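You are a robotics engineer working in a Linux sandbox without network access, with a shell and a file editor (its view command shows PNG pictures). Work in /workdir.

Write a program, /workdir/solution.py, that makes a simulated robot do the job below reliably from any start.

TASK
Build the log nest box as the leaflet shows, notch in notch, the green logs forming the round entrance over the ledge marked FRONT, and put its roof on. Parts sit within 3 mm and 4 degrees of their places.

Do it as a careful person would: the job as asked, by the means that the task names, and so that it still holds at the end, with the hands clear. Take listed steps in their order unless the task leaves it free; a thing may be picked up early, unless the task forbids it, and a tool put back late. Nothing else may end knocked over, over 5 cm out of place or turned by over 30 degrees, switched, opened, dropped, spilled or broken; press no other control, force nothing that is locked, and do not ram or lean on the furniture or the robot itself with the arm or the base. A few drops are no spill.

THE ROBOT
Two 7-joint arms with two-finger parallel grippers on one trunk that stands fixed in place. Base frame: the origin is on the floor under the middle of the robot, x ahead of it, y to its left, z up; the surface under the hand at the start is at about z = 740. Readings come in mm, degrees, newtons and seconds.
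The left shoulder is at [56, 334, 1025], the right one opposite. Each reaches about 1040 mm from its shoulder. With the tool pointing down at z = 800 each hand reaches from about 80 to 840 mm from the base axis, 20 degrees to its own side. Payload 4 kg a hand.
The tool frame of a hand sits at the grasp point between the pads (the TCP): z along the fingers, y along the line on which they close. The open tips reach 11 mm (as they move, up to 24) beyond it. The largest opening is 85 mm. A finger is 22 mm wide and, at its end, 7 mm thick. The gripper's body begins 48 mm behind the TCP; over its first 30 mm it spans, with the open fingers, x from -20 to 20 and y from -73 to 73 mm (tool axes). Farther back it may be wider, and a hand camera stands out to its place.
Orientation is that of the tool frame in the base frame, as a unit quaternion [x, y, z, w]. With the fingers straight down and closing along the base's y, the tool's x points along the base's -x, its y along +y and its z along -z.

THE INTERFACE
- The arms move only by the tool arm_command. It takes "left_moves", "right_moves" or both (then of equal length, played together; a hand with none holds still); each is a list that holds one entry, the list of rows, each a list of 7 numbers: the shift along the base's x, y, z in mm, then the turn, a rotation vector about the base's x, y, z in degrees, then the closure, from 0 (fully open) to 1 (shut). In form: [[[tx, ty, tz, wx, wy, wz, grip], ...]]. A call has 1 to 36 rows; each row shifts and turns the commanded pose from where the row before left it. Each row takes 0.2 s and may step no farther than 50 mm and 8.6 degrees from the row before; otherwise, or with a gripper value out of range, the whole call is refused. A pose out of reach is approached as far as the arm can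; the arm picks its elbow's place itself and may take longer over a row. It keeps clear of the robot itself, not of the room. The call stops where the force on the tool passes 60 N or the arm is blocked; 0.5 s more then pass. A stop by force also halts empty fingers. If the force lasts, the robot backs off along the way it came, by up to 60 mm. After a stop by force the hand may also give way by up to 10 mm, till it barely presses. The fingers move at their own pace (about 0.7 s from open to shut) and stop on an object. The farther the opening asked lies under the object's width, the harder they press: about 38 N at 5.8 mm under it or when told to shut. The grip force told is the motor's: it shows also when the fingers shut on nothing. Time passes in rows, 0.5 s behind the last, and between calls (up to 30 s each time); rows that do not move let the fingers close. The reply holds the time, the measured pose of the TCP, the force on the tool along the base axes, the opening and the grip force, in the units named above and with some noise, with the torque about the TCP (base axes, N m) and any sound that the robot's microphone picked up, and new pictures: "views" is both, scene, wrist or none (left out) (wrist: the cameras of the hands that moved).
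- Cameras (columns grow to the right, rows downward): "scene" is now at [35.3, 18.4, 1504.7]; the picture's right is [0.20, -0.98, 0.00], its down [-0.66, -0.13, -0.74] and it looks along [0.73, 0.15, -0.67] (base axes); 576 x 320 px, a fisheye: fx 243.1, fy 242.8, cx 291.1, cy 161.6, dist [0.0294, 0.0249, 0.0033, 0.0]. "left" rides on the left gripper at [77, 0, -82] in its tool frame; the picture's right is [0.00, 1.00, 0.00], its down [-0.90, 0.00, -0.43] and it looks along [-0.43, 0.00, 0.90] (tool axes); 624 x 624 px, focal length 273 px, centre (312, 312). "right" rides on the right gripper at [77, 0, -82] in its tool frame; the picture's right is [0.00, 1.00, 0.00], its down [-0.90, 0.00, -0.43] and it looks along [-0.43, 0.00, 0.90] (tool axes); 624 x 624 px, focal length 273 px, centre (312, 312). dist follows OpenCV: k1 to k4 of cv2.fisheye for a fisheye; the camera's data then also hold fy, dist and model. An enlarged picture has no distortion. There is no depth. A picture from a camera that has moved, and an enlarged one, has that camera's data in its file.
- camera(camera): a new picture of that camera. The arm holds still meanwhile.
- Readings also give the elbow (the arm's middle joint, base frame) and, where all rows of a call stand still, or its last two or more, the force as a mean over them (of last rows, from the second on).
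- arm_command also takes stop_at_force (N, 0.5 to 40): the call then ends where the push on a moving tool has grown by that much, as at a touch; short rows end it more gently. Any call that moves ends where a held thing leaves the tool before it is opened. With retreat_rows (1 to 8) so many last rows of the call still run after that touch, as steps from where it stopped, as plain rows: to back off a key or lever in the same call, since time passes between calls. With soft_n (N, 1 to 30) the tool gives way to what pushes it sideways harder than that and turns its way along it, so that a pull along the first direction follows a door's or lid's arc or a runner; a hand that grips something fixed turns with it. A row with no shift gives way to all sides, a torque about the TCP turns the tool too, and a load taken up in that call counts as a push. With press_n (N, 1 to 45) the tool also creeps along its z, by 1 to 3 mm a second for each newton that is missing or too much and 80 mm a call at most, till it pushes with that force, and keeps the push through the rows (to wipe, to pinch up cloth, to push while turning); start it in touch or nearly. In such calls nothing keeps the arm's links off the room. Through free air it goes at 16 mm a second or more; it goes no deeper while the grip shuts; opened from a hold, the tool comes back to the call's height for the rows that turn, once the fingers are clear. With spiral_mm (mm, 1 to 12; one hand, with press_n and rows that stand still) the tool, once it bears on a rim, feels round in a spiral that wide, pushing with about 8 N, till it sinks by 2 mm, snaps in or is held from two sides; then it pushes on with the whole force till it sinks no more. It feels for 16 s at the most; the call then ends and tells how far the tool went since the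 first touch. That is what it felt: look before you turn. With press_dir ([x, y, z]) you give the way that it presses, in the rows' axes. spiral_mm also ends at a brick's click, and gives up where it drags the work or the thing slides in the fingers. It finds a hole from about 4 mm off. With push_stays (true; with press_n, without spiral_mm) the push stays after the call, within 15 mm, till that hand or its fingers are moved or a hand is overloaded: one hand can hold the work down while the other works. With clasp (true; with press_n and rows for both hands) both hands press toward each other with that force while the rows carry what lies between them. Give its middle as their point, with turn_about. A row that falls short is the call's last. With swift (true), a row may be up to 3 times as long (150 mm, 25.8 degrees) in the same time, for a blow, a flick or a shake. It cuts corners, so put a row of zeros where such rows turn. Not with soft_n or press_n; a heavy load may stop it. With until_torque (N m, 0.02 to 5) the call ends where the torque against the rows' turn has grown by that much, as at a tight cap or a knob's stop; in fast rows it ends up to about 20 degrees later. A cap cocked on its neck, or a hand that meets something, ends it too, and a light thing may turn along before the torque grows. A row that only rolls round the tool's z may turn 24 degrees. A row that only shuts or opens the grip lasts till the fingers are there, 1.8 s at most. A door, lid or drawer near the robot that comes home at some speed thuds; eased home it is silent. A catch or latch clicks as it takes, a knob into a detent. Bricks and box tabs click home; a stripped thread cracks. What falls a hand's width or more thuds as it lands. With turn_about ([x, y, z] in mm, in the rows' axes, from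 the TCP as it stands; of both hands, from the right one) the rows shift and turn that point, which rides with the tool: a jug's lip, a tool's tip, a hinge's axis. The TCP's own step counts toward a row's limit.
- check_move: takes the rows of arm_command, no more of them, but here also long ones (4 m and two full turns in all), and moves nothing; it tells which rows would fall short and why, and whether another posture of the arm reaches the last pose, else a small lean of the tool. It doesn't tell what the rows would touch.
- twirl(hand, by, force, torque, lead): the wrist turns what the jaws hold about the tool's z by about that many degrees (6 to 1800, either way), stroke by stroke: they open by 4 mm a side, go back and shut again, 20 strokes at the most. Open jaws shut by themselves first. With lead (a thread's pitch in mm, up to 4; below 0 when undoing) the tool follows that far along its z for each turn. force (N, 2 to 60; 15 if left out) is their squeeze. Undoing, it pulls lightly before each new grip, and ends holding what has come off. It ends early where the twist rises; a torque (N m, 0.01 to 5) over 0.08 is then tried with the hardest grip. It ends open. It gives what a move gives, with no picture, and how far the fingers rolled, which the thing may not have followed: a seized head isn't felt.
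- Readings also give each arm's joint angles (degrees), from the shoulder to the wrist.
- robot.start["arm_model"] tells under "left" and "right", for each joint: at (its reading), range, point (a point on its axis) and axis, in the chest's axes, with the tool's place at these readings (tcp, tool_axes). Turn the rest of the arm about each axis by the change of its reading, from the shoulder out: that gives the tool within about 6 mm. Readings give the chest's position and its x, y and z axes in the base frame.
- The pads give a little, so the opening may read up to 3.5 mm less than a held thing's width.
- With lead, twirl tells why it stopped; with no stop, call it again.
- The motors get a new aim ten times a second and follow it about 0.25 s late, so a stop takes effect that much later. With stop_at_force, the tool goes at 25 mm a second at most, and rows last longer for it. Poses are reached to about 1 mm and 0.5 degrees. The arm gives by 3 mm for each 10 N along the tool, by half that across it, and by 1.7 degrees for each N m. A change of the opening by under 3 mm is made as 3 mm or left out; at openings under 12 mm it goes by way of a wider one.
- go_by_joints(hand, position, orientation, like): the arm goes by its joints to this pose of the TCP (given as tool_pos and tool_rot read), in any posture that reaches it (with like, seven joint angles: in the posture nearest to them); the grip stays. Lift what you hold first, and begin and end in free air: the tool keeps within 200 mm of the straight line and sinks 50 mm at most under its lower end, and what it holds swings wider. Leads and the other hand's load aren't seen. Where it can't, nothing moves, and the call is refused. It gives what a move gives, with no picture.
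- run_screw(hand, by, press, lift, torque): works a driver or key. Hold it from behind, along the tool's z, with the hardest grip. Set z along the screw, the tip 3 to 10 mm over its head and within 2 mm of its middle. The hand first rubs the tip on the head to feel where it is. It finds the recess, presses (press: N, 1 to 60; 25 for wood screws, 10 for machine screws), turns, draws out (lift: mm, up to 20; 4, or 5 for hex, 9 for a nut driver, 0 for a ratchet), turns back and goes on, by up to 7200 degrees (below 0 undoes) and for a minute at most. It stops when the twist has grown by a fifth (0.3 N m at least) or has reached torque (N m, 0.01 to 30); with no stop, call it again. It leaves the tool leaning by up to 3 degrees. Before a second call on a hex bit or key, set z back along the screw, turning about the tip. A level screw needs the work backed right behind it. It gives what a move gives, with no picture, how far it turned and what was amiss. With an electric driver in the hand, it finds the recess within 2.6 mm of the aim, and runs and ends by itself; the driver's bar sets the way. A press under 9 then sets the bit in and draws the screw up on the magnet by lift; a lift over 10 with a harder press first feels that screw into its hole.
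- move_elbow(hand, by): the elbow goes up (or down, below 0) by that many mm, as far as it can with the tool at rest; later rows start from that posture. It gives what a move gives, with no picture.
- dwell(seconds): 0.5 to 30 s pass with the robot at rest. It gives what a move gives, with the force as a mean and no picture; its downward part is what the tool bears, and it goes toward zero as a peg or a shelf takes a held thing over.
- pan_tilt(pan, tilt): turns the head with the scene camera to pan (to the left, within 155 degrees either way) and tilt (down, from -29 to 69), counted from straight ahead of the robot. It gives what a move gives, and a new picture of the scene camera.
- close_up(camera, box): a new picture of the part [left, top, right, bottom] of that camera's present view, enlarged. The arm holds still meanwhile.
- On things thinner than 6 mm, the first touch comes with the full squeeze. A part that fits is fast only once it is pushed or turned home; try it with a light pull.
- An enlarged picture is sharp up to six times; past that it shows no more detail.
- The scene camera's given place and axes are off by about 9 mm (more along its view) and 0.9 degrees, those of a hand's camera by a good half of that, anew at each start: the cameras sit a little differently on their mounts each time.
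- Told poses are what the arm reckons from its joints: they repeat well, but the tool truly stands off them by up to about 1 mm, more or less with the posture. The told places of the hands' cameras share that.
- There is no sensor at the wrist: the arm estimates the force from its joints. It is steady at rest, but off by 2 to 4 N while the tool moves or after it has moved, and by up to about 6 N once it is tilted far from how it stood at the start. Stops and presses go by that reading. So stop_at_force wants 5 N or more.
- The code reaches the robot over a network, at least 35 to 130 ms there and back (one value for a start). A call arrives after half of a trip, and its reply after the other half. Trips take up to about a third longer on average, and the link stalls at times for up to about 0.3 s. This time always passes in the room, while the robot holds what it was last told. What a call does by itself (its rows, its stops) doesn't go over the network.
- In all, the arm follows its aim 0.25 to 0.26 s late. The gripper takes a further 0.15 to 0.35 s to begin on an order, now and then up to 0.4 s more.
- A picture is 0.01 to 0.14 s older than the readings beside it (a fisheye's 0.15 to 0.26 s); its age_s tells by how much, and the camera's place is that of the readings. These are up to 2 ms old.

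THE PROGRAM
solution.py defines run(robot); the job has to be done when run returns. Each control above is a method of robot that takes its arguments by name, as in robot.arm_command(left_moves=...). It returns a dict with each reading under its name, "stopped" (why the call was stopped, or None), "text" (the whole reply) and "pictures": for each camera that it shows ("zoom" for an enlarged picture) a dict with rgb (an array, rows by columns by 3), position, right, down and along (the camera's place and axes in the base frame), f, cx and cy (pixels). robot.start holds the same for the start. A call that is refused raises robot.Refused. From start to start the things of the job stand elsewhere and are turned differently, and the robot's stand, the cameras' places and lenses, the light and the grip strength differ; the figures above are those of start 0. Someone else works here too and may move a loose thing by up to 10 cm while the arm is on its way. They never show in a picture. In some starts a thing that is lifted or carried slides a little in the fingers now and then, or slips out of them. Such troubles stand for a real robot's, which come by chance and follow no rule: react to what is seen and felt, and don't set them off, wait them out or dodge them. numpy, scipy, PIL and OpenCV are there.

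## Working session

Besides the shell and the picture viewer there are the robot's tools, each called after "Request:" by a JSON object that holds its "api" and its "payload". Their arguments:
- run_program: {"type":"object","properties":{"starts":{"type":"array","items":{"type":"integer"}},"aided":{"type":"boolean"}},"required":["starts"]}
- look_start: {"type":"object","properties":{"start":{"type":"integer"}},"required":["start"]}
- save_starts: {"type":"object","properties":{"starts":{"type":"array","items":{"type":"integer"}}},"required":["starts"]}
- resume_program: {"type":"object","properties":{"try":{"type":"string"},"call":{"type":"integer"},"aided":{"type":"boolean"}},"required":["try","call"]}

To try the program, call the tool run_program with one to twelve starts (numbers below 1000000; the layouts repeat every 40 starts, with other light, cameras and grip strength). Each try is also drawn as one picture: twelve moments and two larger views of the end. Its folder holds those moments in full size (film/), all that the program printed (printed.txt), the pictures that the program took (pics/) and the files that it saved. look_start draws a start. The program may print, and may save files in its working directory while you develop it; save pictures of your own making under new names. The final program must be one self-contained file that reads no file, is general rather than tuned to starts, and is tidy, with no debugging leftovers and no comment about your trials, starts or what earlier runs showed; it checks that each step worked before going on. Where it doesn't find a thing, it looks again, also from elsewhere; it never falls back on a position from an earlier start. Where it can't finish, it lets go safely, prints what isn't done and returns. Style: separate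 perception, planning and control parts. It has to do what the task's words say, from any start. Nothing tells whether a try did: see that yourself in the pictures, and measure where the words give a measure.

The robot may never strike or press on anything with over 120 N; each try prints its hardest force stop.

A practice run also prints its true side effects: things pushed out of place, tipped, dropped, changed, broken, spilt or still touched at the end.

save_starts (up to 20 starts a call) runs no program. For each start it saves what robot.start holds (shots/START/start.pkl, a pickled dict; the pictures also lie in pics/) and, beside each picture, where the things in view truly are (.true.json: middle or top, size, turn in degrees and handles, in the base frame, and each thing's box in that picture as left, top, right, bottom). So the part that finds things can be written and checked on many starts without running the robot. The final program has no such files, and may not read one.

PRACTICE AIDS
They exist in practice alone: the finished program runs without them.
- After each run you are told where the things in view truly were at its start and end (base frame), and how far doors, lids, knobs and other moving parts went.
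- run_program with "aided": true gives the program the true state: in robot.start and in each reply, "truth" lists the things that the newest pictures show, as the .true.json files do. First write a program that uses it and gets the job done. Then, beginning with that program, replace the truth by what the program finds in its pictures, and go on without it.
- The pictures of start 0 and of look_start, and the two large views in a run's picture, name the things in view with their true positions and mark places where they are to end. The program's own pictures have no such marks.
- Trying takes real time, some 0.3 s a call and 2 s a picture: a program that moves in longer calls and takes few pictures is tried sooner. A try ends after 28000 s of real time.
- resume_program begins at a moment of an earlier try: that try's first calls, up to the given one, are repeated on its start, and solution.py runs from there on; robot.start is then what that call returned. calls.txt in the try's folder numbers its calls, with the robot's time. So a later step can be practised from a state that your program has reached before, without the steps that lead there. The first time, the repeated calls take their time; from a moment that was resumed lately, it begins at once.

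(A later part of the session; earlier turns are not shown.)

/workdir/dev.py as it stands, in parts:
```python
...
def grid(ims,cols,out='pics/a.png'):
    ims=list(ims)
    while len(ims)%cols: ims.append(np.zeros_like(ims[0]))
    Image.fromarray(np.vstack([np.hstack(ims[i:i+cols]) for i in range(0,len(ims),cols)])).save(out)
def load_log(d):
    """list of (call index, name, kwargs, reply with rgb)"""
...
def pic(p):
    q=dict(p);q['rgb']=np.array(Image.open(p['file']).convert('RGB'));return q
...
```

```bash
cd /workdir && cat src/5_control.py src/6_job.py devtail.py dev.py hov.py
```

```text
# ======================================================================================
# Control
# ======================================================================================

class Stopped(Exception):
    """A move ended before its goal."""


class Dropped(Stopped):
    """The held part left the fingers."""


class Arm:
    """One arm: it keeps the commanded pose and turns goals into smooth rows."""

    def __init__(self, robot, hand):
        self.robot, self.hand = robot, hand
        self.reach = Reach(robot.start, hand)
        self.mount_error, self.tint = np.zeros(6), np.zeros(2)
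        self.read(robot.start)
        self.commanded = self.pose
        self.closure = 1 - min(self.opening, 85.0) / 85

    def read(self, reply):
        self.pose = np.eye(4)
        self.pose[:3, :3] = Rotation.from_quat(reply[f"{self.hand}_tool_rot"]).as_matrix()
        self.pose[:3, 3] = reply[f"{self.hand}_tool_pos"]
        self.opening = reply[f"{self.hand}_gripper_width"]
        self.joints = reply[f"{self.hand}_joint angles"]
        self.force = np.array(reply[f"{self.hand}_ft_force"])

    def view_of(self, reply):
        view = View(reply["pictures"][self.hand], self.pose, self.opening)
        return view.balance(self.tint).calibrate(self.mount_error)

    def look(self):
        return self.view_of(self.robot.camera(camera=self.hand))

    def rows_to(self, goals, speed):
        """Rows that ease along straight lines through the goals, at speed mm a row."""
        poses = np.array([self.commanded, *goals])
        points = np.array([[*pose[:3, 3], *self.reach.angles(pose)] for pose in poses])
        rolled = self.reach.azimuth(self.commanded) + self.reach.roll_sign * self.joints[6]
        points[0, 3] = rolled + wrap(points[0, 3] - rolled)
        steps, wrist_steps = np.diff(points, axis=0), np.diff(self.reach.wrist(poses), axis=0)
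        lengths = np.max([np.linalg.norm(steps[:, :3], axis=1) / speed, np.linalg.norm(wrist_steps, axis=1) / 42,
                          np.abs(steps[:, 3:]).sum(axis=1) / 7.5], axis=0)
        times = np.cumsum([0, *(lengths + 1e-6)])
        ticks = np.linspace(0, times[-1], int(times[-1]) + 2)
        ticks = np.convolve(np.pad(ticks, 2, mode="edge"), (0.25, 0.5, 0.25), "valid")
        path = [frame(p[:3], *p[3:]) for p in np.transpose([np.interp(ticks, times, c) for c in points.T])]
        return [[*map(float, step_between(a, b)), self.closure] for a, b in zip(path, path[1:])]

    def send(self, rows, look=False, **options):
        reply = self.robot.arm_command(**{f"{self.hand}_moves": [rows]}, views="wrist" if look else "none", **options)
        self.read(reply)
        if reply["stopped"]:
            self.commanded = self.pose
            raise (Dropped if "left the tool" in reply["stopped"] else Stopped)(reply["stopped"])
        return self.view_of(reply) if look else None

    def move(self, *goals, opening=None, speed=36.0, look=False, **options):
        """Goes through the goals at speed mm a row; with look, it gives the view from the last."""
        if opening is not None:
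            self.closure = 1 - opening / 85
        rows = self.rows_to(goals, speed)
        for first in range(0, len(rows), 36):
            view = self.send(rows[first:first + 36], look and first + 36 >= len(rows), **options)
        self.commanded = goals[-1]
        if "stop_at_force" not in options:
            drift = step_between(self.commanded, self.pose)
            self.commanded = shifted(self.commanded, 0.6 * drift)
        return view

    def feel_to(self, *goals, force=10.0):
        """Goes slowly through the goals, or to a touch; tells whether it touched."""
        try:
            self.move(*goals, speed=4.5, stop_at_force=force)
        except Dropped:
            raise
        except Stopped:
            return True
        return False

    def grip(self, opening):
        self.closure = 1 - opening / 85
        self.send([[0.0] * 6 + [self.closure]])


# ======================================================================================
# The job
# ======================================================================================

OVER_ALL = TABLE_Z + 105    # an empty hand travels above the tallest loose part


class GiveUp(Exception):
    """The job can't be finished."""


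def trace(*words):  # dev
    print(*[np.round(w, 1) if isinstance(w, np.ndarray) else round(float(w), 2) if isinstance(w, (float, np.floating)) else w for w in words])  # dev


def deviation(nominal, pose):
    """The shift and turn of a pose from a nominal one, in the nominal one's axes."""
    return step_between(np.eye(4), inverse(nominal) @ pose)


class Builder:
    """Builds the box; it keeps what is known of the loose parts and of the box so far."""

    def __init__(self, robot):
        self.arms = {hand: Arm(robot, hand) for hand in ("left", "right")}
        self.loose, self.built = [], []
        self.bases = {}         # the base's pose as each arm reckons it
        self.working = None     # the arm that is out over the table
        self.planner = None

    # ---- getting about

    def park(self, arm):
        rest = tool_at((450, arm.reach.side * 420, TABLE_Z + 290))
        if self.built:
            self.travel(arm, rest)
        else:
            arm.move(rest)
        self.working = None

    def take_turn(self, arm):
        if self.working not in (None, arm):
            self.park(self.working)
        self.working = arm

    def travel(self, arm, goal, load=None, floor=OVER_ALL, **options):
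        """Goes to the goal clear of everything known; load is the points of what the hand holds."""
        self.take_turn(arm)
        points = hand_skin(OPENINGS[0]) if load is None else np.concatenate([hand_skin(20), load])
        path = route(arm.reach, arm.commanded, goal, points, Skyline(self.built + self.loose, BERTH),
                     self.built[0].pose[0, 3] + BEHIND, floor if load is None else TABLE_Z)
        return arm.move(*path, **options)

    # ---- finding things

    def get_bearings(self):
        """Finds the base, calibrates the hand cameras on it and finds the parts."""
        for arm in self.arms.values():
            self.park(arm)
        views = []
        for hand, arm in self.arms.items():
            self.take_turn(arm)
            wide = [arm.move(pose, look=True) for pose in survey_poses(arm.reach)]
            arm.tint = np.median([view.table_tint() for view in wide], axis=0)
            base = find_base([view.balance(arm.tint) for view in wide])
            if base is None:
                raise GiveUp("the base was not found")
            self.built = [Part(BASE, base)]
            close = [self.travel(arm, pose, look=True) for pose in calibration_poses(arm.reach, base)]
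            arm.mount_error, base = calibrate(close + facing(wide, base, 2), base)
            self.bases[hand] = frame((*base[:2, 3], TABLE_Z), heading(base))
            views += [view.calibrate(arm.mount_error) for view in wide + close]
            trace(hand, arm.mount_error, base[:3, 3], heading(base))  # dev
        self.built = [Part(BASE, self.bases["left"])]
        table = TableMap(views)
        self.planner = Planner({hand: arm.reach for hand, arm in self.arms.items()}, self.built[0], table.top())
        self.add_found(table)

    def missing(self):
        needed = Counter(slot.kind for slot in self.planner.slots[len(self.built) - 1:])
        return needed - Counter(part.kind for part in self.loose)

    def add_found(self, table):
        found = find_parts(table, self.missing(), self.built + self.loose, self.planner.top)
        trace("found", *[f"{p.kind.name} {p.pose[:2, 3].round()} {heading(p.pose):.0f};" for p in found if self.loose], "missing", {k.name: n - sum(p.kind is k for p in found) for k, n in self.missing().items() if n > sum(p.kind is k for p in found)})  # dev
        self.loose += found

    def others(self, part):
        return [other for other in self.built + self.loose if other is not part
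                and np.linalg.norm(other.pose[:2, 3] - part.pose[:2, 3]) < 260]

    def confirm(self, part, views):
        """Refines a loose part's pose; tells whether it is there (None if the views don't show its place)."""
        others = self.others(part)
        pose = locate(views, part.kind, part.pose, others, ON_TABLE)
        rating = support(views, part.kind, pose, others)
        self.last = rating, deviation(part.pose, pose)[[0, 1, 5]]  # dev
        if rating is None:
            return None
        if rating > 0.42:
            part.pose = pose
        return rating > 0.42

    def search(self, arm, round_):
        """Looks over an arm's side of the table again, for parts that have moved or are missing."""
        views = [self.travel(arm, pose, look=True) for pose in survey_poses(arm.reach, round_)]
        for part in list(self.loose):
            near = [view for view in facing(views, part.pose, 3)
                    if np.linalg.norm(view.camera[:2, 3] - part.pose[:2, 3]) < 260]
            if len(near) > 1 and self.confirm(part, near) is False:
                trace("gone", part.kind.name, part.pose[:2, 3], *self.last)  # dev
                self.loose.remove(part)
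        self.add_found(TableMap(views))

    def search_for_missing(self, near):
        """Searches, first on the side of a point, until nothing is missing."""
        arms = sorted(self.arms.values(), key=lambda arm: -arm.reach.side * near[1])
        for round_, arm in itertools.product(range(2), arms):
            if self.missing():
                self.search(arm, round_)

    # ---- handling parts

    def pick(self, transfer):
        """Takes the part; tells whether it is in the hand."""
        arm, part = self.arms[transfer.hand], transfer.part
        planned, way = part.pose, inverse(part.pose) @ transfer.stance @ transfer.hold
        skyline, skin = Skyline(self.built + self.loose, BERTH), hand_skin(transfer.opening)
        low = hovering(planned @ way, skin, skyline)
        high = arm.reach.eased(raised(low, max(OVER_ALL - apply(low, skin)[:, 2].min(), 0)))
        for goal, floor in ((high, OVER_ALL), (low, TABLE_Z)):
            view = self.travel(arm, goal, floor=floor, opening=transfer.opening, look=True)
            there = self.confirm(part, [view])
            trace("  look", *self.last)  # dev
            if not there:
                self.loose.remove(part)
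                self.search_for_missing(planned[:3, 3])
                return False
            if np.abs(deviation(planned, part.pose)).max() > 5:
                return False
        tool = part.pose @ way
        above = raised(tool, low[2, 3] - tool[2, 3])
        touched = arm.feel_to(above, tool)
        if not touched:
            arm.grip(0)
        trace("  grip", touched, arm.opening, deviation(tool, arm.pose), arm.force)  # dev
        if touched or abs(arm.opening - part.kind.width) > 2.5:
            arm.grip(max(transfer.opening, arm.opening + 8))
            arm.move(above, speed=15)
            return False
        self.loose.remove(part)
        transfer.hold = inverse(part.pose @ way @ inverse(transfer.hold)) @ arm.pose
        load = apply(inverse(transfer.hold), part.kind.skin)
        arm.move(hovering(tool, load, Skyline(self.built + self.loose, 4.0)), speed=14)
        return True

    def place(self, transfer):
        """Sets the held part in its slot or on its spot; tells whether it rests there."""
        arm, kind = self.arms[transfer.hand], transfer.part.kind
        goal, hold = transfer.goal, transfer.hold
        if transfer.slot:
            goal = self.bases[transfer.hand] @ inverse(self.built[0].pose) @ goal
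        load = apply(inverse(hold), kind.skin)
        hover = hovering(goal @ hold, load, Skyline(self.built + self.loose, BERTH))
        view = self.travel(arm, hover, load, look=True)
        expected = arm.pose @ inverse(hold)
        seen = locate([view], kind, expected, [], IN_HAND, (14, 8, 4, 3))
        trace("  hover", deviation(hover, arm.pose), "in hand", deviation(expected, seen), support([view], kind, seen, []), np.round(arm.joints))  # dev
        slid = deviation(expected, seen) * (1, 0, 1, 0, 1, 0)
        if np.abs(slid).max() > 2:
            hold = inverse(twist(slid)) @ hold
        tool = goal @ hold
        above = raised(tool, hover[2, 3] - tool[2, 3])
        for along, across in ((0, 0), (2.5, 0), (-2.5, 0), (0, 3), (0, -3), (5, 0), (-5, 0)):
            aim = goal @ frame((along, across, 0)) @ hold
            touched = arm.feel_to(raised(aim, min(above[2, 3], arm.pose[2, 3] + 6) - aim[2, 3]), raised(aim, -1.5))
            trace("  set", touched, deviation(goal, arm.pose @ inverse(hold)), arm.force)  # dev
            if arm.pose[2, 3] < aim[2, 3] + 3:
                break
            arm.move(raised(arm.commanded, 6), speed=8)
        else:
            raise GiveUp("a part doesn't go in")
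        arm.grip(OPENINGS[0])
        view = arm.move(arm.reach.eased(raised(arm.commanded, 45)), speed=20, look=True)
        nominal = frame(goal[:3, 3], heading(goal))
        if transfer.slot:
            nominal = self.bases[transfer.hand] @ transfer.slot.pose
            seen = locate([view], kind, nominal, [], IN_BOX, (8, 4, 3))
            trace("  check", deviation(nominal, seen), support([view], kind, seen, []))  # dev
            self.built.append(self.planner.finished[len(self.built)])
        else:
            self.loose.append(Part(kind, nominal))
        return True

    def fill_next_slot(self):
        count = len(self.built)
        for _ in range(8):
            transfer = self.planner.next_transfer(self.loose, self.built)
            if transfer is None:
                raise GiveUp("no part within reach")
            trace(transfer.slot.name if transfer.slot else "relay", transfer.hand, transfer.part.pose[:2, 3], self.arms[transfer.hand].reach.angles(transfer.stance @ transfer.hold), transfer.opening)  # dev
            arm = self.arms[transfer.hand]
            try:
                if self.pick(transfer):
                    self.place(transfer)
            except Dropped:
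                trace("DROPPED at", arm.pose[:3, 3])  # dev
                if transfer.part in self.loose:
                    self.loose.remove(transfer.part)
                arm.grip(OPENINGS[0])
                self.search_for_missing(arm.pose[:3, 3])
            if len(self.built) > count:
                return
        raise GiveUp("too many attempts")

    def build(self):
        self.get_bearings()
        self.search_for_missing((0, 1))
        while len(self.built) <= len(self.planner.slots):
            self.fill_next_slot()
        self.park(self.working)


def run(robot):
    builder = Builder(robot)
    try:
        builder.build()
    except (GiveUp, Stopped) as reason:
        print("Not finished:", reason)


# ---- development recorder (not part of the final program)
_run = run
class _Rec:
    def __init__(s, r):
        s._r = r; s.start = r.start; s.Refused = r.Refused; s.log = [('start', {}, s._strip(r.start))]
    def _strip(s, r):
        d = {k: v for k, v in r.items() if k not in ('pictures', 'text')}
        d['pictures'] = {c: {k: v for k, v in p.items() if k != 'rgb'} for c, p in r.get('pictures', {}).items()}
        return d
    def __getattr__(s, name):
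        f = getattr(s._r, name)
        def call(**kw):
            r = f(**kw); s.log.append((name, kw, s._strip(r))); return r
        return call
def run(robot):
    import pickle
    global trace
    rec = _Rec(robot); out = open('trace.txt', 'w'); np.set_printoptions(suppress=True, linewidth=200)
    def trace(*words):
        print(len(rec.log) - 1, *[np.round(w, 1) if isinstance(w, np.ndarray) else round(float(w), 2) if isinstance(w, (float, np.floating)) else w for w in words], file=out, flush=True)
    try:
        _run(rec)
    finally:
        pickle.dump(rec.log, open('log.pkl', 'wb'))
import pickle,json,glob,numpy as np,cv2
from PIL import Image
from scipy.spatial.transform import Rotation as Rot
from scipy.optimize import least_squares
def load_run(d):
    out=[]
    for j in sorted(glob.glob(d+'/pics/*.json')):
        if 'true' in j: continue
        p=json.load(open(j));p={k:(np.array(v) if isinstance(v,list) else v) for k,v in p.items()}
        p['rgb']=np.array(Image.open(j[:-5]+'.png').convert('RGB'));p['name']=j.split('/')[-1][:-5]
        out.append(p)
    return out
def pose(p,c):
    R=np.array([p['right'],p['down'],p['along']]).T
    U,_,V=np.linalg.svd(R);R=U@V
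    return R@Rot.from_rotvec(np.radians(c[3:])).as_matrix(), p['position']+R@c[:3]
def project(p,c,P):
    R,t=pose(p,c);q=(P-t)@R
    return p['f']*q[...,:2]/q[...,2:]+[p['cx'],p['cy']]
def rays(p,c,uv):
    R,t=pose(p,c);uv=np.asarray(uv,float)
    d=np.concatenate([(uv-[p['cx'],p['cy']])/p['f'],np.ones(uv.shape[:-1]+(1,))],-1)@R.T
    return t,d/np.linalg.norm(d,axis=-1,keepdims=True)
def onplane(p,c,uv,n,d0):
    t,d=rays(p,c,uv);n=np.array(n,float);s=(d0-t@n)/(d@n);return t+d*s[...,None]
def draw(view,items,scale=1,img=None,radius=1):
    import lib as S
    im=view.rgb.astype(np.uint8) if img is None else img
    if scale!=1 and img is None: im=cv2.resize(im,None,fx=scale,fy=scale,interpolation=cv2.INTER_CUBIC)
    im=np.ascontiguousarray(im)
    for shape,pose,obs in items:
        p=S.EdgeProbe(view,shape,pose,obs,2)
        for (u,v),o in zip(p.pixels,p.outline):
            cv2.circle(im,(int(round((u+0.5)*scale*16-8)),int(round((v+0.5)*scale*16-8))),int(radius*12),(255,0,255) if o else (0,255,255),-1,cv2.LINE_AA,4)
    return im
MOUNT=np.array([[0,-.9031,-.4294,77.2],[1,0,0,0],[0,-.4294,.9031,-81.3],[0,0,0,1]])
def mkview(p,opening=85):
    import lib as S
    v=S.View(p,None,opening);v.tool=v.told@np.linalg.inv(MOUNT);v.name=p.get('name');return v
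def grid(ims,cols,out='pics/a.png'):
    ims=list(ims)
    while len(ims)%cols: ims.append(np.zeros_like(ims[0]))
    Image.fromarray(np.vstack([np.hstack(ims[i:i+cols]) for i in range(0,len(ims),cols)])).save(out)
def load_log(d):
    """list of (call index, name, kwargs, reply with rgb)"""
    L=pickle.load(open(d+'/log.pkl','rb'));files=[]
    for j in sorted(glob.glob(d+'/pics/*.json')):
        if 'true' in j: continue
        files.append((j,json.load(open(j))))
    used=set()
    for name,kw,r in L:
        for c,p in r['pictures'].items():
            for j,m in files:
                if j not in used and j.endswith('_'+c+'.json') and np.allclose(m['position'],p['position'],atol=0.02):
                    used.add(j);p['file']=j[:-5]+'.png';break
    return L
def pic(p):
    q=dict(p);q['rgb']=np.array(Image.open(p['file']).convert('RGB'));return q
def view_of(r,hand):
    import lib as S
    T=np.eye(4);T[:3,:3]=Rot.from_quat(r[hand+'_tool_rot']).as_matrix();T[:3,3]=r[hand+'_tool_pos']
    v=S.View(pic(r['pictures'][hand]),T,r[hand+'_gripper_width']);v.name=r['pictures'][hand]['file'].split('/')[-1];return v
def views_of(d,hand,first=0,n=999):
    L=load_log(d);return [view_of(r,hand) for nm,kw,r in [e for e in L[1:] if hand in e[2]['pictures']][first:first+n]]
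np.set_printoptions(suppress=True,linewidth=200,precision=2)

def survey007(st):
    import lib as S
    o=pickle.load(open('cal007.pkl','rb'))[st];out={}
    for hand in o:
        V=views_of(f'runs/007_start{st}',hand,0,10)
        out[hand]=[v.balance(o[hand][0]).calibrate(o[hand][1]) for v in V]
    return out,S.Part(S.BASE,o['left'][2])
def truth(st):
    T={}
    for f in glob.glob(f'shots/{st%40}/pics/*.true.json'):
        for t in json.load(open(f))['things']: T[(t['name'],*t['centre'])]=t
    return list(T.values())
# collects hover views with the expected in-hand pose from runs
from dev import *; import lib as S, re,sys
def P(r,h):
    T=np.eye(4);T[:3,:3]=Rot.from_quat(r[h+'_tool_rot']).as_matrix();T[:3,3]=r[h+'_tool_pos'];return T
def cal(d):
    import os
    if os.path.exists(d+'/cal.pkl'): return pickle.load(open(d+'/cal.pkl','rb'))
    o={}
    for hand in ('left','right'):
        W=views_of(d,hand,0,10);tint=np.median([v.table_tint() for v in W[:5]],axis=0)
        for v in W: v.balance(tint)
        b=S.find_base(W[:5]);m,b=S.calibrate(W[5:]+S.facing(W[:5],b,2),b);o[hand]=(tint,m,b)
    pickle.dump(o,open(d+'/cal.pkl','wb'));return o
def hovers(d):
    L=load_log(d);C=cal(d);out=[];lines=open(d+'/trace.txt').read().split('\n')
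    for l in lines:
        m=re.match(r'(\d+) (step.*|relay) (left|right) \[(.*?)\] \[(.*?)\]',l)
        if m: name,h,xy,ang=m[2],m[3],np.array(m[4].split(),float),np.array(m[5].split(),float);looks=[]
        if '  look' in l: looks.append(int(l.split()[0]))
        if '  grip' in l: g=int(l.split()[0])
        if '  hover' in l and name!='relay':
            i=int(l.split()[0]);kind=S.ROOF if 'roof' in name else S.GABLE if 'gable' in name else S.HOLE_UP if 'hole up' in name else S.HOLE_DOWN if 'hole down' in name else S.WALL
            mk=lambda j:view_of(L[j][2],h).balance(C[h][0]).calibrate(C[h][1])
            p=S.resting(kind,*xy,ang[0])
            for j in looks[-2:]: p=S.locate([mk(j)],kind,p,[],S.ON_TABLE)
            out.append((d[9:]+':%d'%i,kind,mk(i),P(L[i][2],h)@S.inverse(P(L[g][2],h))@p))
    return out
```

```bash
cd /workdir && cat t11.py && python3 t11.py 'runs/009*' 2>&1 | head -60; cat t13.py; ls runs | tail -20; ls runs/009_start43
```

```text
from dev import *; import lib as S, sys
for d in sorted(glob.glob(sys.argv[1])):
    L=pickle.load(open(d+'/log.pkl','rb'))
    for i,(n,kw,r) in enumerate(L):
        if r.get('stopped') and 'left the tool' in r['stopped']:
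            h='left' if 'left_moves' in kw else 'right'
            print(d[5:],i,[(round(L[j][2]['time_s'],1),np.round(L[j][2][h+'_tool_pos']).tolist(),L[j][2][h+'_gripper_width']) for j in (i-2,i-1,i)],len(kw[h+'_moves'][0]),r['stopped'][:60],{k:v for k,v in r.items() if 'sound' in k})
009_start42 82 [(202.9, [591.0, 315.0, 772.0], 20.1), (204.1, [591.0, 315.0, 777.0], 20.1), (206.2, [624.0, 185.0, 845.0], 0.0)] 15 stopped in row 8 (left hand): the held thing left the tool;  {}
009_start43 39 [(109.2, [769.0, 145.0, 773.0], 20.0), (110.3, [769.0, 146.0, 778.0], 20.0), (111.8, [741.0, 111.0, 834.0], 0.0)] 14 stopped in row 5 (left hand): the held thing left the tool;  {}
009_start45 129 [(327.0, [778.0, 149.0, 772.0], 20.0), (328.4, [778.0, 148.0, 778.0], 20.0), (330.1, [763.0, 121.0, 840.0], 0.0)] 18 stopped in row 5 (right hand): the held thing left the tool; {}
009_start45 160 [(406.4, [754.0, 146.0, 772.0], 20.0), (407.6, [754.0, 146.0, 776.0], 20.0), (409.5, [754.0, 90.0, 860.0], 0.0)] 16 stopped in row 6 (right hand): the held thing left the tool; {}
009_start48 39 [(112.5, [540.0, 126.0, 773.0], 20.0), (113.7, [539.0, 126.0, 777.0], 20.0), (115.3, [556.0, 96.0, 819.0], 0.0)] 16 stopped in row 5 (left hand): the held thing left the tool;  {}
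from hov import *
import time
H=[h for d in sorted(glob.glob('runs/009*')) for h in hovers(d)]
pickle.dump([(n,k.name,p) for n,k,v,p in H],open('h.pkl','wb'))
A=[]
for n,k,v,p in H:
    row=[]
    for prior,radii,at in (((.7,.5,.7,.3,.7,.3),(4,3),False),(S.IN_HAND,(6,4,3),False),(S.IN_HAND,(14,8,4,3),False)):
        q=S.locate([v],k,p,[],prior,radii,at);e=S.deviation(p,q);row+=[e[0],e[2],e[4],S.support([v],k,q,[]) or 0]
    A.append(row)
    if row[3]<.6 or np.abs(row[8:11]).max()>2.5: print(n,k.name,np.round(row,2))
A=np.array(A);print(len(A));print(A.mean(0));print(A.std(0));print(np.percentile(A[:,3],[0,5,25,50]))
005_start0
006_start0
006_start15
006_start5
006_start7
007_start41
007_start42
007_start43
007_start44
007_start46
007_start48
008_start44
009_start0
009_start41
009_start42
009_start43
009_start45
009_start46
009_start47
009_start48
cal.pkl
calls.txt
film
film.png
log.pkl
pics
printed.txt
solution.py
trace.txt
```

```bash
cd /workdir && cat runs/009_start42/trace.txt | cut -c1-170 | head -150
```

```text
12 left [-0.5 -0.5 -0.5 -0.4  0.3  0.4] [715.4  51.2 740. ] -0.09
23 right [ 5.1 -2.  -4.5  0.  -0.2 -0.4] [715.3  50.  740.4] -0.01
23 found missing {}
23 step 2, back wall log left [856.6 192.1] [ -0.2  30.  180. ] 36.0
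25   look 0.86 [ 0.1  0.7 -0.2]
26   look 0.66 [-0.6  0.1  0.1]
28   grip False 20.1 [ 0.2 -0.5  0.2  0.  -0.1  0.2] [-0.3 -0.5  0.1]
30   hover [-0.1  0.9  0.6 -0.4  0.1 -0. ] in hand [ 0.2  1.2 -0.9 -0.6 -0.5 -0.3] 0.82 [ -0.  77. -46.  29.  16.  71.  78.]
31   set False [-0.1 -0.   0.1  0.  -0.  -0.1] [-3.6  1.2  4.3]
33   check [-0.2 -1.4 -0.9 -1.   1.1 -0.2] 0.72
33 step 2, front wall log left [564.1 195.3] [ -0.1  10.  180. ] 36.0
34   look 0.88 [-0.4  0.   0.1]
35   look 0.83 [-0.4 -0.   0. ]
37   grip False 20.1 [ 0.5 -0.5 -0.2  0.1  0.1  0. ] [-0.9 -1.7  1.3]
39   hover [ 0.8  0.2  0.5 -0.3  0.  -0.3] in hand [-0.3  1.5  1.3 -0.5 -0.5  0.1] 0.74 [  7.  62. -36.  57.  24.  64.  55.]
40   set False [ 0.2  0.  -0.2  0.3 -0.  -0.3] [ 0.3 -1.1  2.6]
42   check [-0.3 -1.5  0.8  0.1  1.8 -0.3] 0.74
42 step 3, left wall log left [587.3 257.7] [ -2.7  10.  180. ] 36.0
43   look 0.83 [-0.7  0.4  0.1]
44   look 0.87 [-0.4 -0.1 -0. ]
46   grip False 20.1 [ 0.7 -0.1 -0.5  0.4 -0.1 -0.2] [-1.  -0.1  0.2]
48   hover [ 0.   0.7  0.6 -0.1  0.1  0.3] in hand [-0.9  0.9  1.9  0.  -0.1  0.3] 0.73 [ 18.  56.  -7.  56.  11.  59. -26.]
49   set False [ 0.1  0.2  0.   0.1 -0.1  0. ] [ 0.7 -1.2  1.5]
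51   check [ 0.1  0.9  0.7  0.3 -1.3  0.2] 0.86
51 step 3, right wall log left [796.5 249.9] [  1.2  20.  180. ] 36.0
52   look 0.85 [0.  0.4 0.2]
53   look 0.07 [2.2 1.6 0. ]
58 found wall log [864. 232.] 1; missing {}
58 step 3, right wall log left [779.5 300.5] [ -8.3  20.  180. ] 36.0
59   look 0.83 [ 0.   0.5 -0.1]
60   look 0.89 [-0.  -0.2  0. ]
62   grip False 20.1 [-0.2  0.  -0.3 -0.2  0.3 -0. ] [ 0.  -1.1 -0.3]
64   hover [ 0.3  0.2 -0.1  0.2 -0.1  0.3] in hand [-0.7  0.5  1.6  0.   0.7  0.1] 0.89 [ 29.  57.  -6.  57.  20.  50. -42.]
65   set False [ 0.2 -0.1  0.2 -0.3  0.1  0.3] [-0.2 -0.8  2.3]
67   check [ 0.4  0.5  0.1  0.2 -1.2  0.3] 0.9
67 step 4, back wall log left [864.3 232.1] [  1.3  30.  180. ] 36.0
68   look 0.73 [ 0.3  0.3 -0.2]
69   look 0.72 [-0.6 -0.2  0.1]
71   grip False 20.1 [ 0.1 -0.7 -0.2  0.   0.   0. ] [ 0.1 -0.7 -0.1]
73   hover [-0.6  0.1  0.9 -0.1 -0.  -0.1] in hand [-0.4  1.7 -1.4 -0.5 -1.5 -0.2] 0.91 [ -1.  77. -59.  27.  29.  75.  73.]
74   set False [-1.1  0.5  0.  -0.1 -0.1  0.2] [-0.6  0.9  1.7]
76   check [ 1.3 -2.2 -0.8 -0.8  0.9  0.1] 0.69
76 step 4, front wall log left [592.7 314.4] [ -0.7  10.  180. ] 36.0
77   look 0.86 [-0.1  0.3 -0.1]
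78   look 0.9 [ 0.1  0.1 -0. ]
80   grip False 20.1 [ 0.6 -0.1  0.3  0.2 -0.2  0.1] [-1.  -0.7 -0.7]
82 DROPPED at [623.7 185.4 845.3]
88 found wall log [612. 236.] -28; missing {}
88 step 4, front wall log left [612.4 236.4] [-27.8  10.  180. ] 36.0
89   look 0.86 [ 0.2  0.8 -0.1]
90   look 0.91 [-0.1 -0.2 -0. ]
92   grip False 20.1 [ 0.2  0.4 -0.2  0.3  0.1 -0.1] [0.8 0.1 0.7]
94   hover [-0.2 -0.9 -0.1 -0.1  0.1  0. ] in hand [-0.9  0.6  1.7 -0.1 -0.4  0.2] 0.68 [  2.  64. -52.  55.  39.  72.  48.]
95   set False [ 0.3 -0.2  0.  -0.2 -0.  -0.1] [-0.7 -0.2  2.1]
97   check [-0.  -0.4  0.9  0.1  1.6  0.1] 0.87
97 step 5, left wall log left [590.8 374.8] [  0.4  10.  180. ] 36.0
98   look 0.76 [ 0.1 -0.1  0. ]
99   look 0.82 [-0.4  0.2  0. ]
101   grip False 20.1 [ 0.2 -0.3 -0.2 -0.2 -0.   0.1] [-0.2 -0.8 -0.8]
103   hover [-0.1  0.2  0.8  0.3  0.3 -0.1] in hand [-0.4  0.7  1.3 -0.1  0.  -0. ] 0.88 [ 10.  57. -27.  54.  29.  65. -34.]
104   set False [ 0.4  0.   0.3  0.2 -0.  -0.3] [-1.3  0.   1.6]
106   check [ 0.6  0.8  1.   0.4 -1.4 -0.3] 0.86
106 step 5, right wall log left [780.  361.5] [ -0.8  20.  180. ] 36.0
107   look 0.81 [ 0.   1.  -0.2]
108   look 0.71 [-0.3 -0.3  0.1]
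110   grip False 20.1 [-0.3 -0.2  0.  -0.1 -0.1  0.3] [-0.2 -0.8  0.3]
112   hover [-0.2  0.8 -0.1 -0.   0.  -0.1] in hand [-0.6  1.1  2.3 -0.1  1.2  0.1] 0.93 [ 24.  57. -20.  54.  33.  57. -47.]
113   set False [ 0.3 -0.1  2.5  0.1  0.2  0. ] [-0.7 -1.4  4.2]
115   check [ 1.1  0.8  0.2  0.4 -0.8 -0.1] 0.87
115 step 6, back wall log left [ 580.7 -216.1] [ -4.  38. 180.] 36.0
116   look 0.87 [0.5 1.  0. ]
117   look 0.78 [-0.1 -0.1  0. ]
119   grip False 20.1 [ 0.2 -0.1  0.2 -0.1  0.2 -0.1] [ 1.2 -1.5  0.4]
121   hover [-0.1  0.7 -0.5 -0.1 -0.3  0.2] in hand [-0.6  1.1 -1.  -0.5 -0.8 -0.1] 0.91 [ -6.  80. -81.  29.  43.  78.  72.]
122   set False [-0.2  0.4 -0.3  0.2  0.1 -0.1] [ 0.9 -1.7  4. ]
124   check [ 1.1 -1.6 -1.2 -1.   1.3 -0.3] 0.79
124 step 6, front green log, hole up right [561.7 -67.1] [ -4.4  10.  180. ] 36.0
126   look 0.84 [ 0.1 -1.7 -0.4]
127   look 0.8 [-0.8 -0.2  0.1]
129   grip False 20.1 [ 0.   0.1 -0.6  0.   0.1  0.4] [ 0.1  0.7 -0.8]
131   hover [-0.   0.5 -1.  -0.3  0.  -0.1] in hand [ 0.4 -0.7 -0.6  0.3 -0.2 -0.2] 0.84 [ 14.  65. -48.  41.  35.  79.  48.]
132   set False [ 0.1 -0.6  0.2 -0.3  0.1 -0.1] [-0.1  0.1  3.4]
134   check [ 0.1 -1.2 -0.5  0.2  0.1 -0.2] 0.73
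134 step 7, left wall log left [573.2 422.3] [ -4.9  10.  180. ] 36.0
136   look 0.93 [-0.4  0.8 -0. ]
137   look 0.83 [-0.  -0.2 -0. ]
139   grip False 20.1 [ 0.3  0.4 -0.3  0.1 -0.1  0. ] [ 1.4 -0.3 -0.7]
141   hover [-0.4  1.2  0.3 -0.1  0.3  0.2] in hand [-0.1  0.3  1.   0.1 -0.2 -0. ] 0.92 [  6.  58. -43.  51.  42.  73. -39.]
142   set False [ 1.1  0.5  0.3 -0.3  0.   0.3] [1.  0.1 1.5]
144   check [ 0.6  0.5  0.7  0.5 -1.2  0.3] 0.85
144 step 7, right wall log left [825.6 411.3] [ -7.5  20.  180. ] 36.0
145   look 0.79 [-0.2  1.1 -0. ]
146   look 0.79 [-0.2  0.1 -0. ]
148   grip False 20.1 [ 0.7  0.6 -0.6  0.  -0.   0. ] [-0.2 -0.7 -0.1]
150   hover [ 0.7 -1.  -1.   0.1  0.1  0.1] in hand [-0.5  0.   1.5  0.1  1.   0.2] 0.75 [ 18.  58. -38.  51.  48.  66. -52.]
151   set False [ 0.6 -0.1  0.5  0.1 -0.1  0. ] [-0.2  0.5  2.2]
153   check [ 0.8  0.2 -0.1  0.7 -0.7  0.1] 0.82
153 step 8, back wall log left [ 579.7 -277.2] [  3.7  45.  180. ] 36.0
154   look 0.91 [ 0.8  1.5 -0.1]
155   look 0.84 [-0.5  0.3  0. ]
157   grip False 20.1 [ 0.8  0.2 -0.3 -0.   0.2  0. ] [ 0.  -0.9  0.6]
159   hover [ 0.2 -0.1 -0.5  0.1 -0.2  0.1] in hand [-0.1  0.9  1.6 -0.3  1.2 -0.3] 0.75 [-10.  82. -90.  29.  44.  79.  73.]
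160   set False [ 0.2 -0.1 -0.5  0.3  0.2  0.1] [ 1.3 -0.4  2.4]
162   check [ 0.  -0.8 -1.7 -1.   0.3 -0. ] 0.77
162 step 8, front green log, hole down left [ 564.2 -155.5] [  6.9  10.  180. ] 36.0
163   look 0.76 [ 0.4  1.2 -0.5]
164   look 0.77 [-0.5  0.1 -0. ]
166   grip False 20.1 [-0.1  0.1 -0.1  0.   0.1 -0.3] [ 0.5 -0.5 -0.4]
168   hover [ 0.1 -0.8 -0.7 -0.1 -0.3 -0.2] in hand [ 1.7  0.8 -0.2 -0.  -3.3  0.4] 0.61 [  4.  66. -68.  45.  51.  86.  44.]
169   set False [ 0.4  0.1  2.4  0.2 -0.6 -0.4] [-2.4 -1.9  6.2]
171   check [-3.3 -1.1  7.5  3.4  4.   0.1] 0.58
171 step 9, left wall log left [593.  517.8] [  5.4  10.  180. ] 36.0
172   look 0.73 [-0.1  0.9 -0.1]
173   look 0.87 [-0.4  0.3  0. ]
175   grip False 20.1 [-0.1 -0.1  0.4  0.2 -0.1 -0. ] [ 1.  -2.  -0.3]
177   hover [0.1 0.5 0.2 0.1 0.3 0.1] in hand [-0.4  0.9  0.6 -0.1 -0.1 -0.1] 0.9 [  5.  58. -48.  47.  46.  79. -39.]
178   set False [-0.3  0.1  0.7  0.1 -0.1 -0.1] [0.4 0.5 3.9]
180   check [-0.1  0.9  0.7  0.1 -1.4 -0.2] 0.85
180 step 9, right wall log left [791.5 491. ] [ -9.7  20.  180. ] 36.0
181   look 0.71 [-0.7  0.7 -0.2]
182   look 0.79 [0.2 0.1 0.1]
184   grip False 20.1 [ 0.5  0.4 -0.1 -0.1  0.2  0.3] [ 1.  -0.8 -0.4]
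186   hover [ 0.6 -0.7 -0.2 -0.  -0.2  0.2] in hand [-1.   0.2  1.3  0.1  0.4 -0. ] 0.64 [ 17.  58. -44.  48.  52.  72. -51.]
187   set False [-0.   0.2  0.8  0.   0.2  0.1] [1.1 0.1 2.8]
189   check [-0.1  0.3 -0.   0.4 -0.9  0.1] 0.83
189 step 10, back gable left [ 592.2 -333.4] [ -5.4  52.  180. ] 36.0
190   look 0.61 [1.  1.7 0.2]
191   look 0.77 [-0.1  0.1 -0.1]
193   grip False 20.1 [ 0.3  0.4  0.7  0.1  0.1 -0.1] [ 0.9 -0.8  0.4]
195   hover [ 0.3  0.3 -0.2  0.1 -0.3  0. ] in hand [-0.5  0.6 -1.  -0.4 -0.5  0. ] 0.86 [-10.  82. -97.  27.  44.  81.  73.]
196   set False [-0.2 -0.2 -0.5 -0.   0.2 -0. ] [0.3 0.7 2.2]
198   check [ 1.3  0.1  0.3  0.3 -0.5  0.2] 0.94
198 step 10, front gable right [ 746.9 -421.5] [  3.6  20.  180. ] 36.0
200   look 0.88 [ 1.  -1.2 -0. ]
201   look 0.83 [-0.2  0.3  0. ]
203   grip False 20.1 [-0.2  0.1 -0.6  0.2  0.3 -0.1] [ 1.2  1.7 -0.7]
205   hover [ 0.1 -0.4 -0.1 -0.1 -0.2 -0. ] in hand [ 0.2 -0.6 -0.1  0.3 -0.3 -0. ] 0.96 [  9.  60. -54.  39.  30.  80.  51.]
206   set False [ 0.3 -0.4  0.1 -0.3  0.1 -0.1] [-0.3 -0.5 -0.2]
208   check [ 1.  -0.7  0.2  0.3  0.1 -0.2] 0.96
208 step 11, roof right [ 791.6 -268.1] [  0.9  30.  180. ] 36.0
209   look 0.85 [ 0.5 -0.  -0. ]
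210   look 0.87 [-0.3 -0.1  0.2]
212   grip False 22.1 [ 0.2 -0.1 -0.6  0.  -0.2  0.1] [ 1.   0.2 -0.9]
214   hover [-0.2 -0.2 -0.6  0.2  0.2 -0.2] in hand [ 0.2 -0.8 -1.3  0.5 -0.3 -0.2] 0.94 [ 33.  48. -14.  38.  31.  73. -44.]
215   set False [ 0.8 -0.   0.9 -0.  -0.2 -0.1] [ 1.9  1.4 -0.3]
217   check [ 1.  -0.1 -0.8  0.7 -0.2  0.1] 0.95
```

```bash
cd /workdir && cat > t14.py <<'E'
from dev import *
L=load_log('runs/009_start42')
ims=[pic(L[i][2]['pictures']['left'])['rgb'] for i in (103,106,168,171)]
grid(ims,2)
E
python3 t14.py
```

```text
(no output)
```

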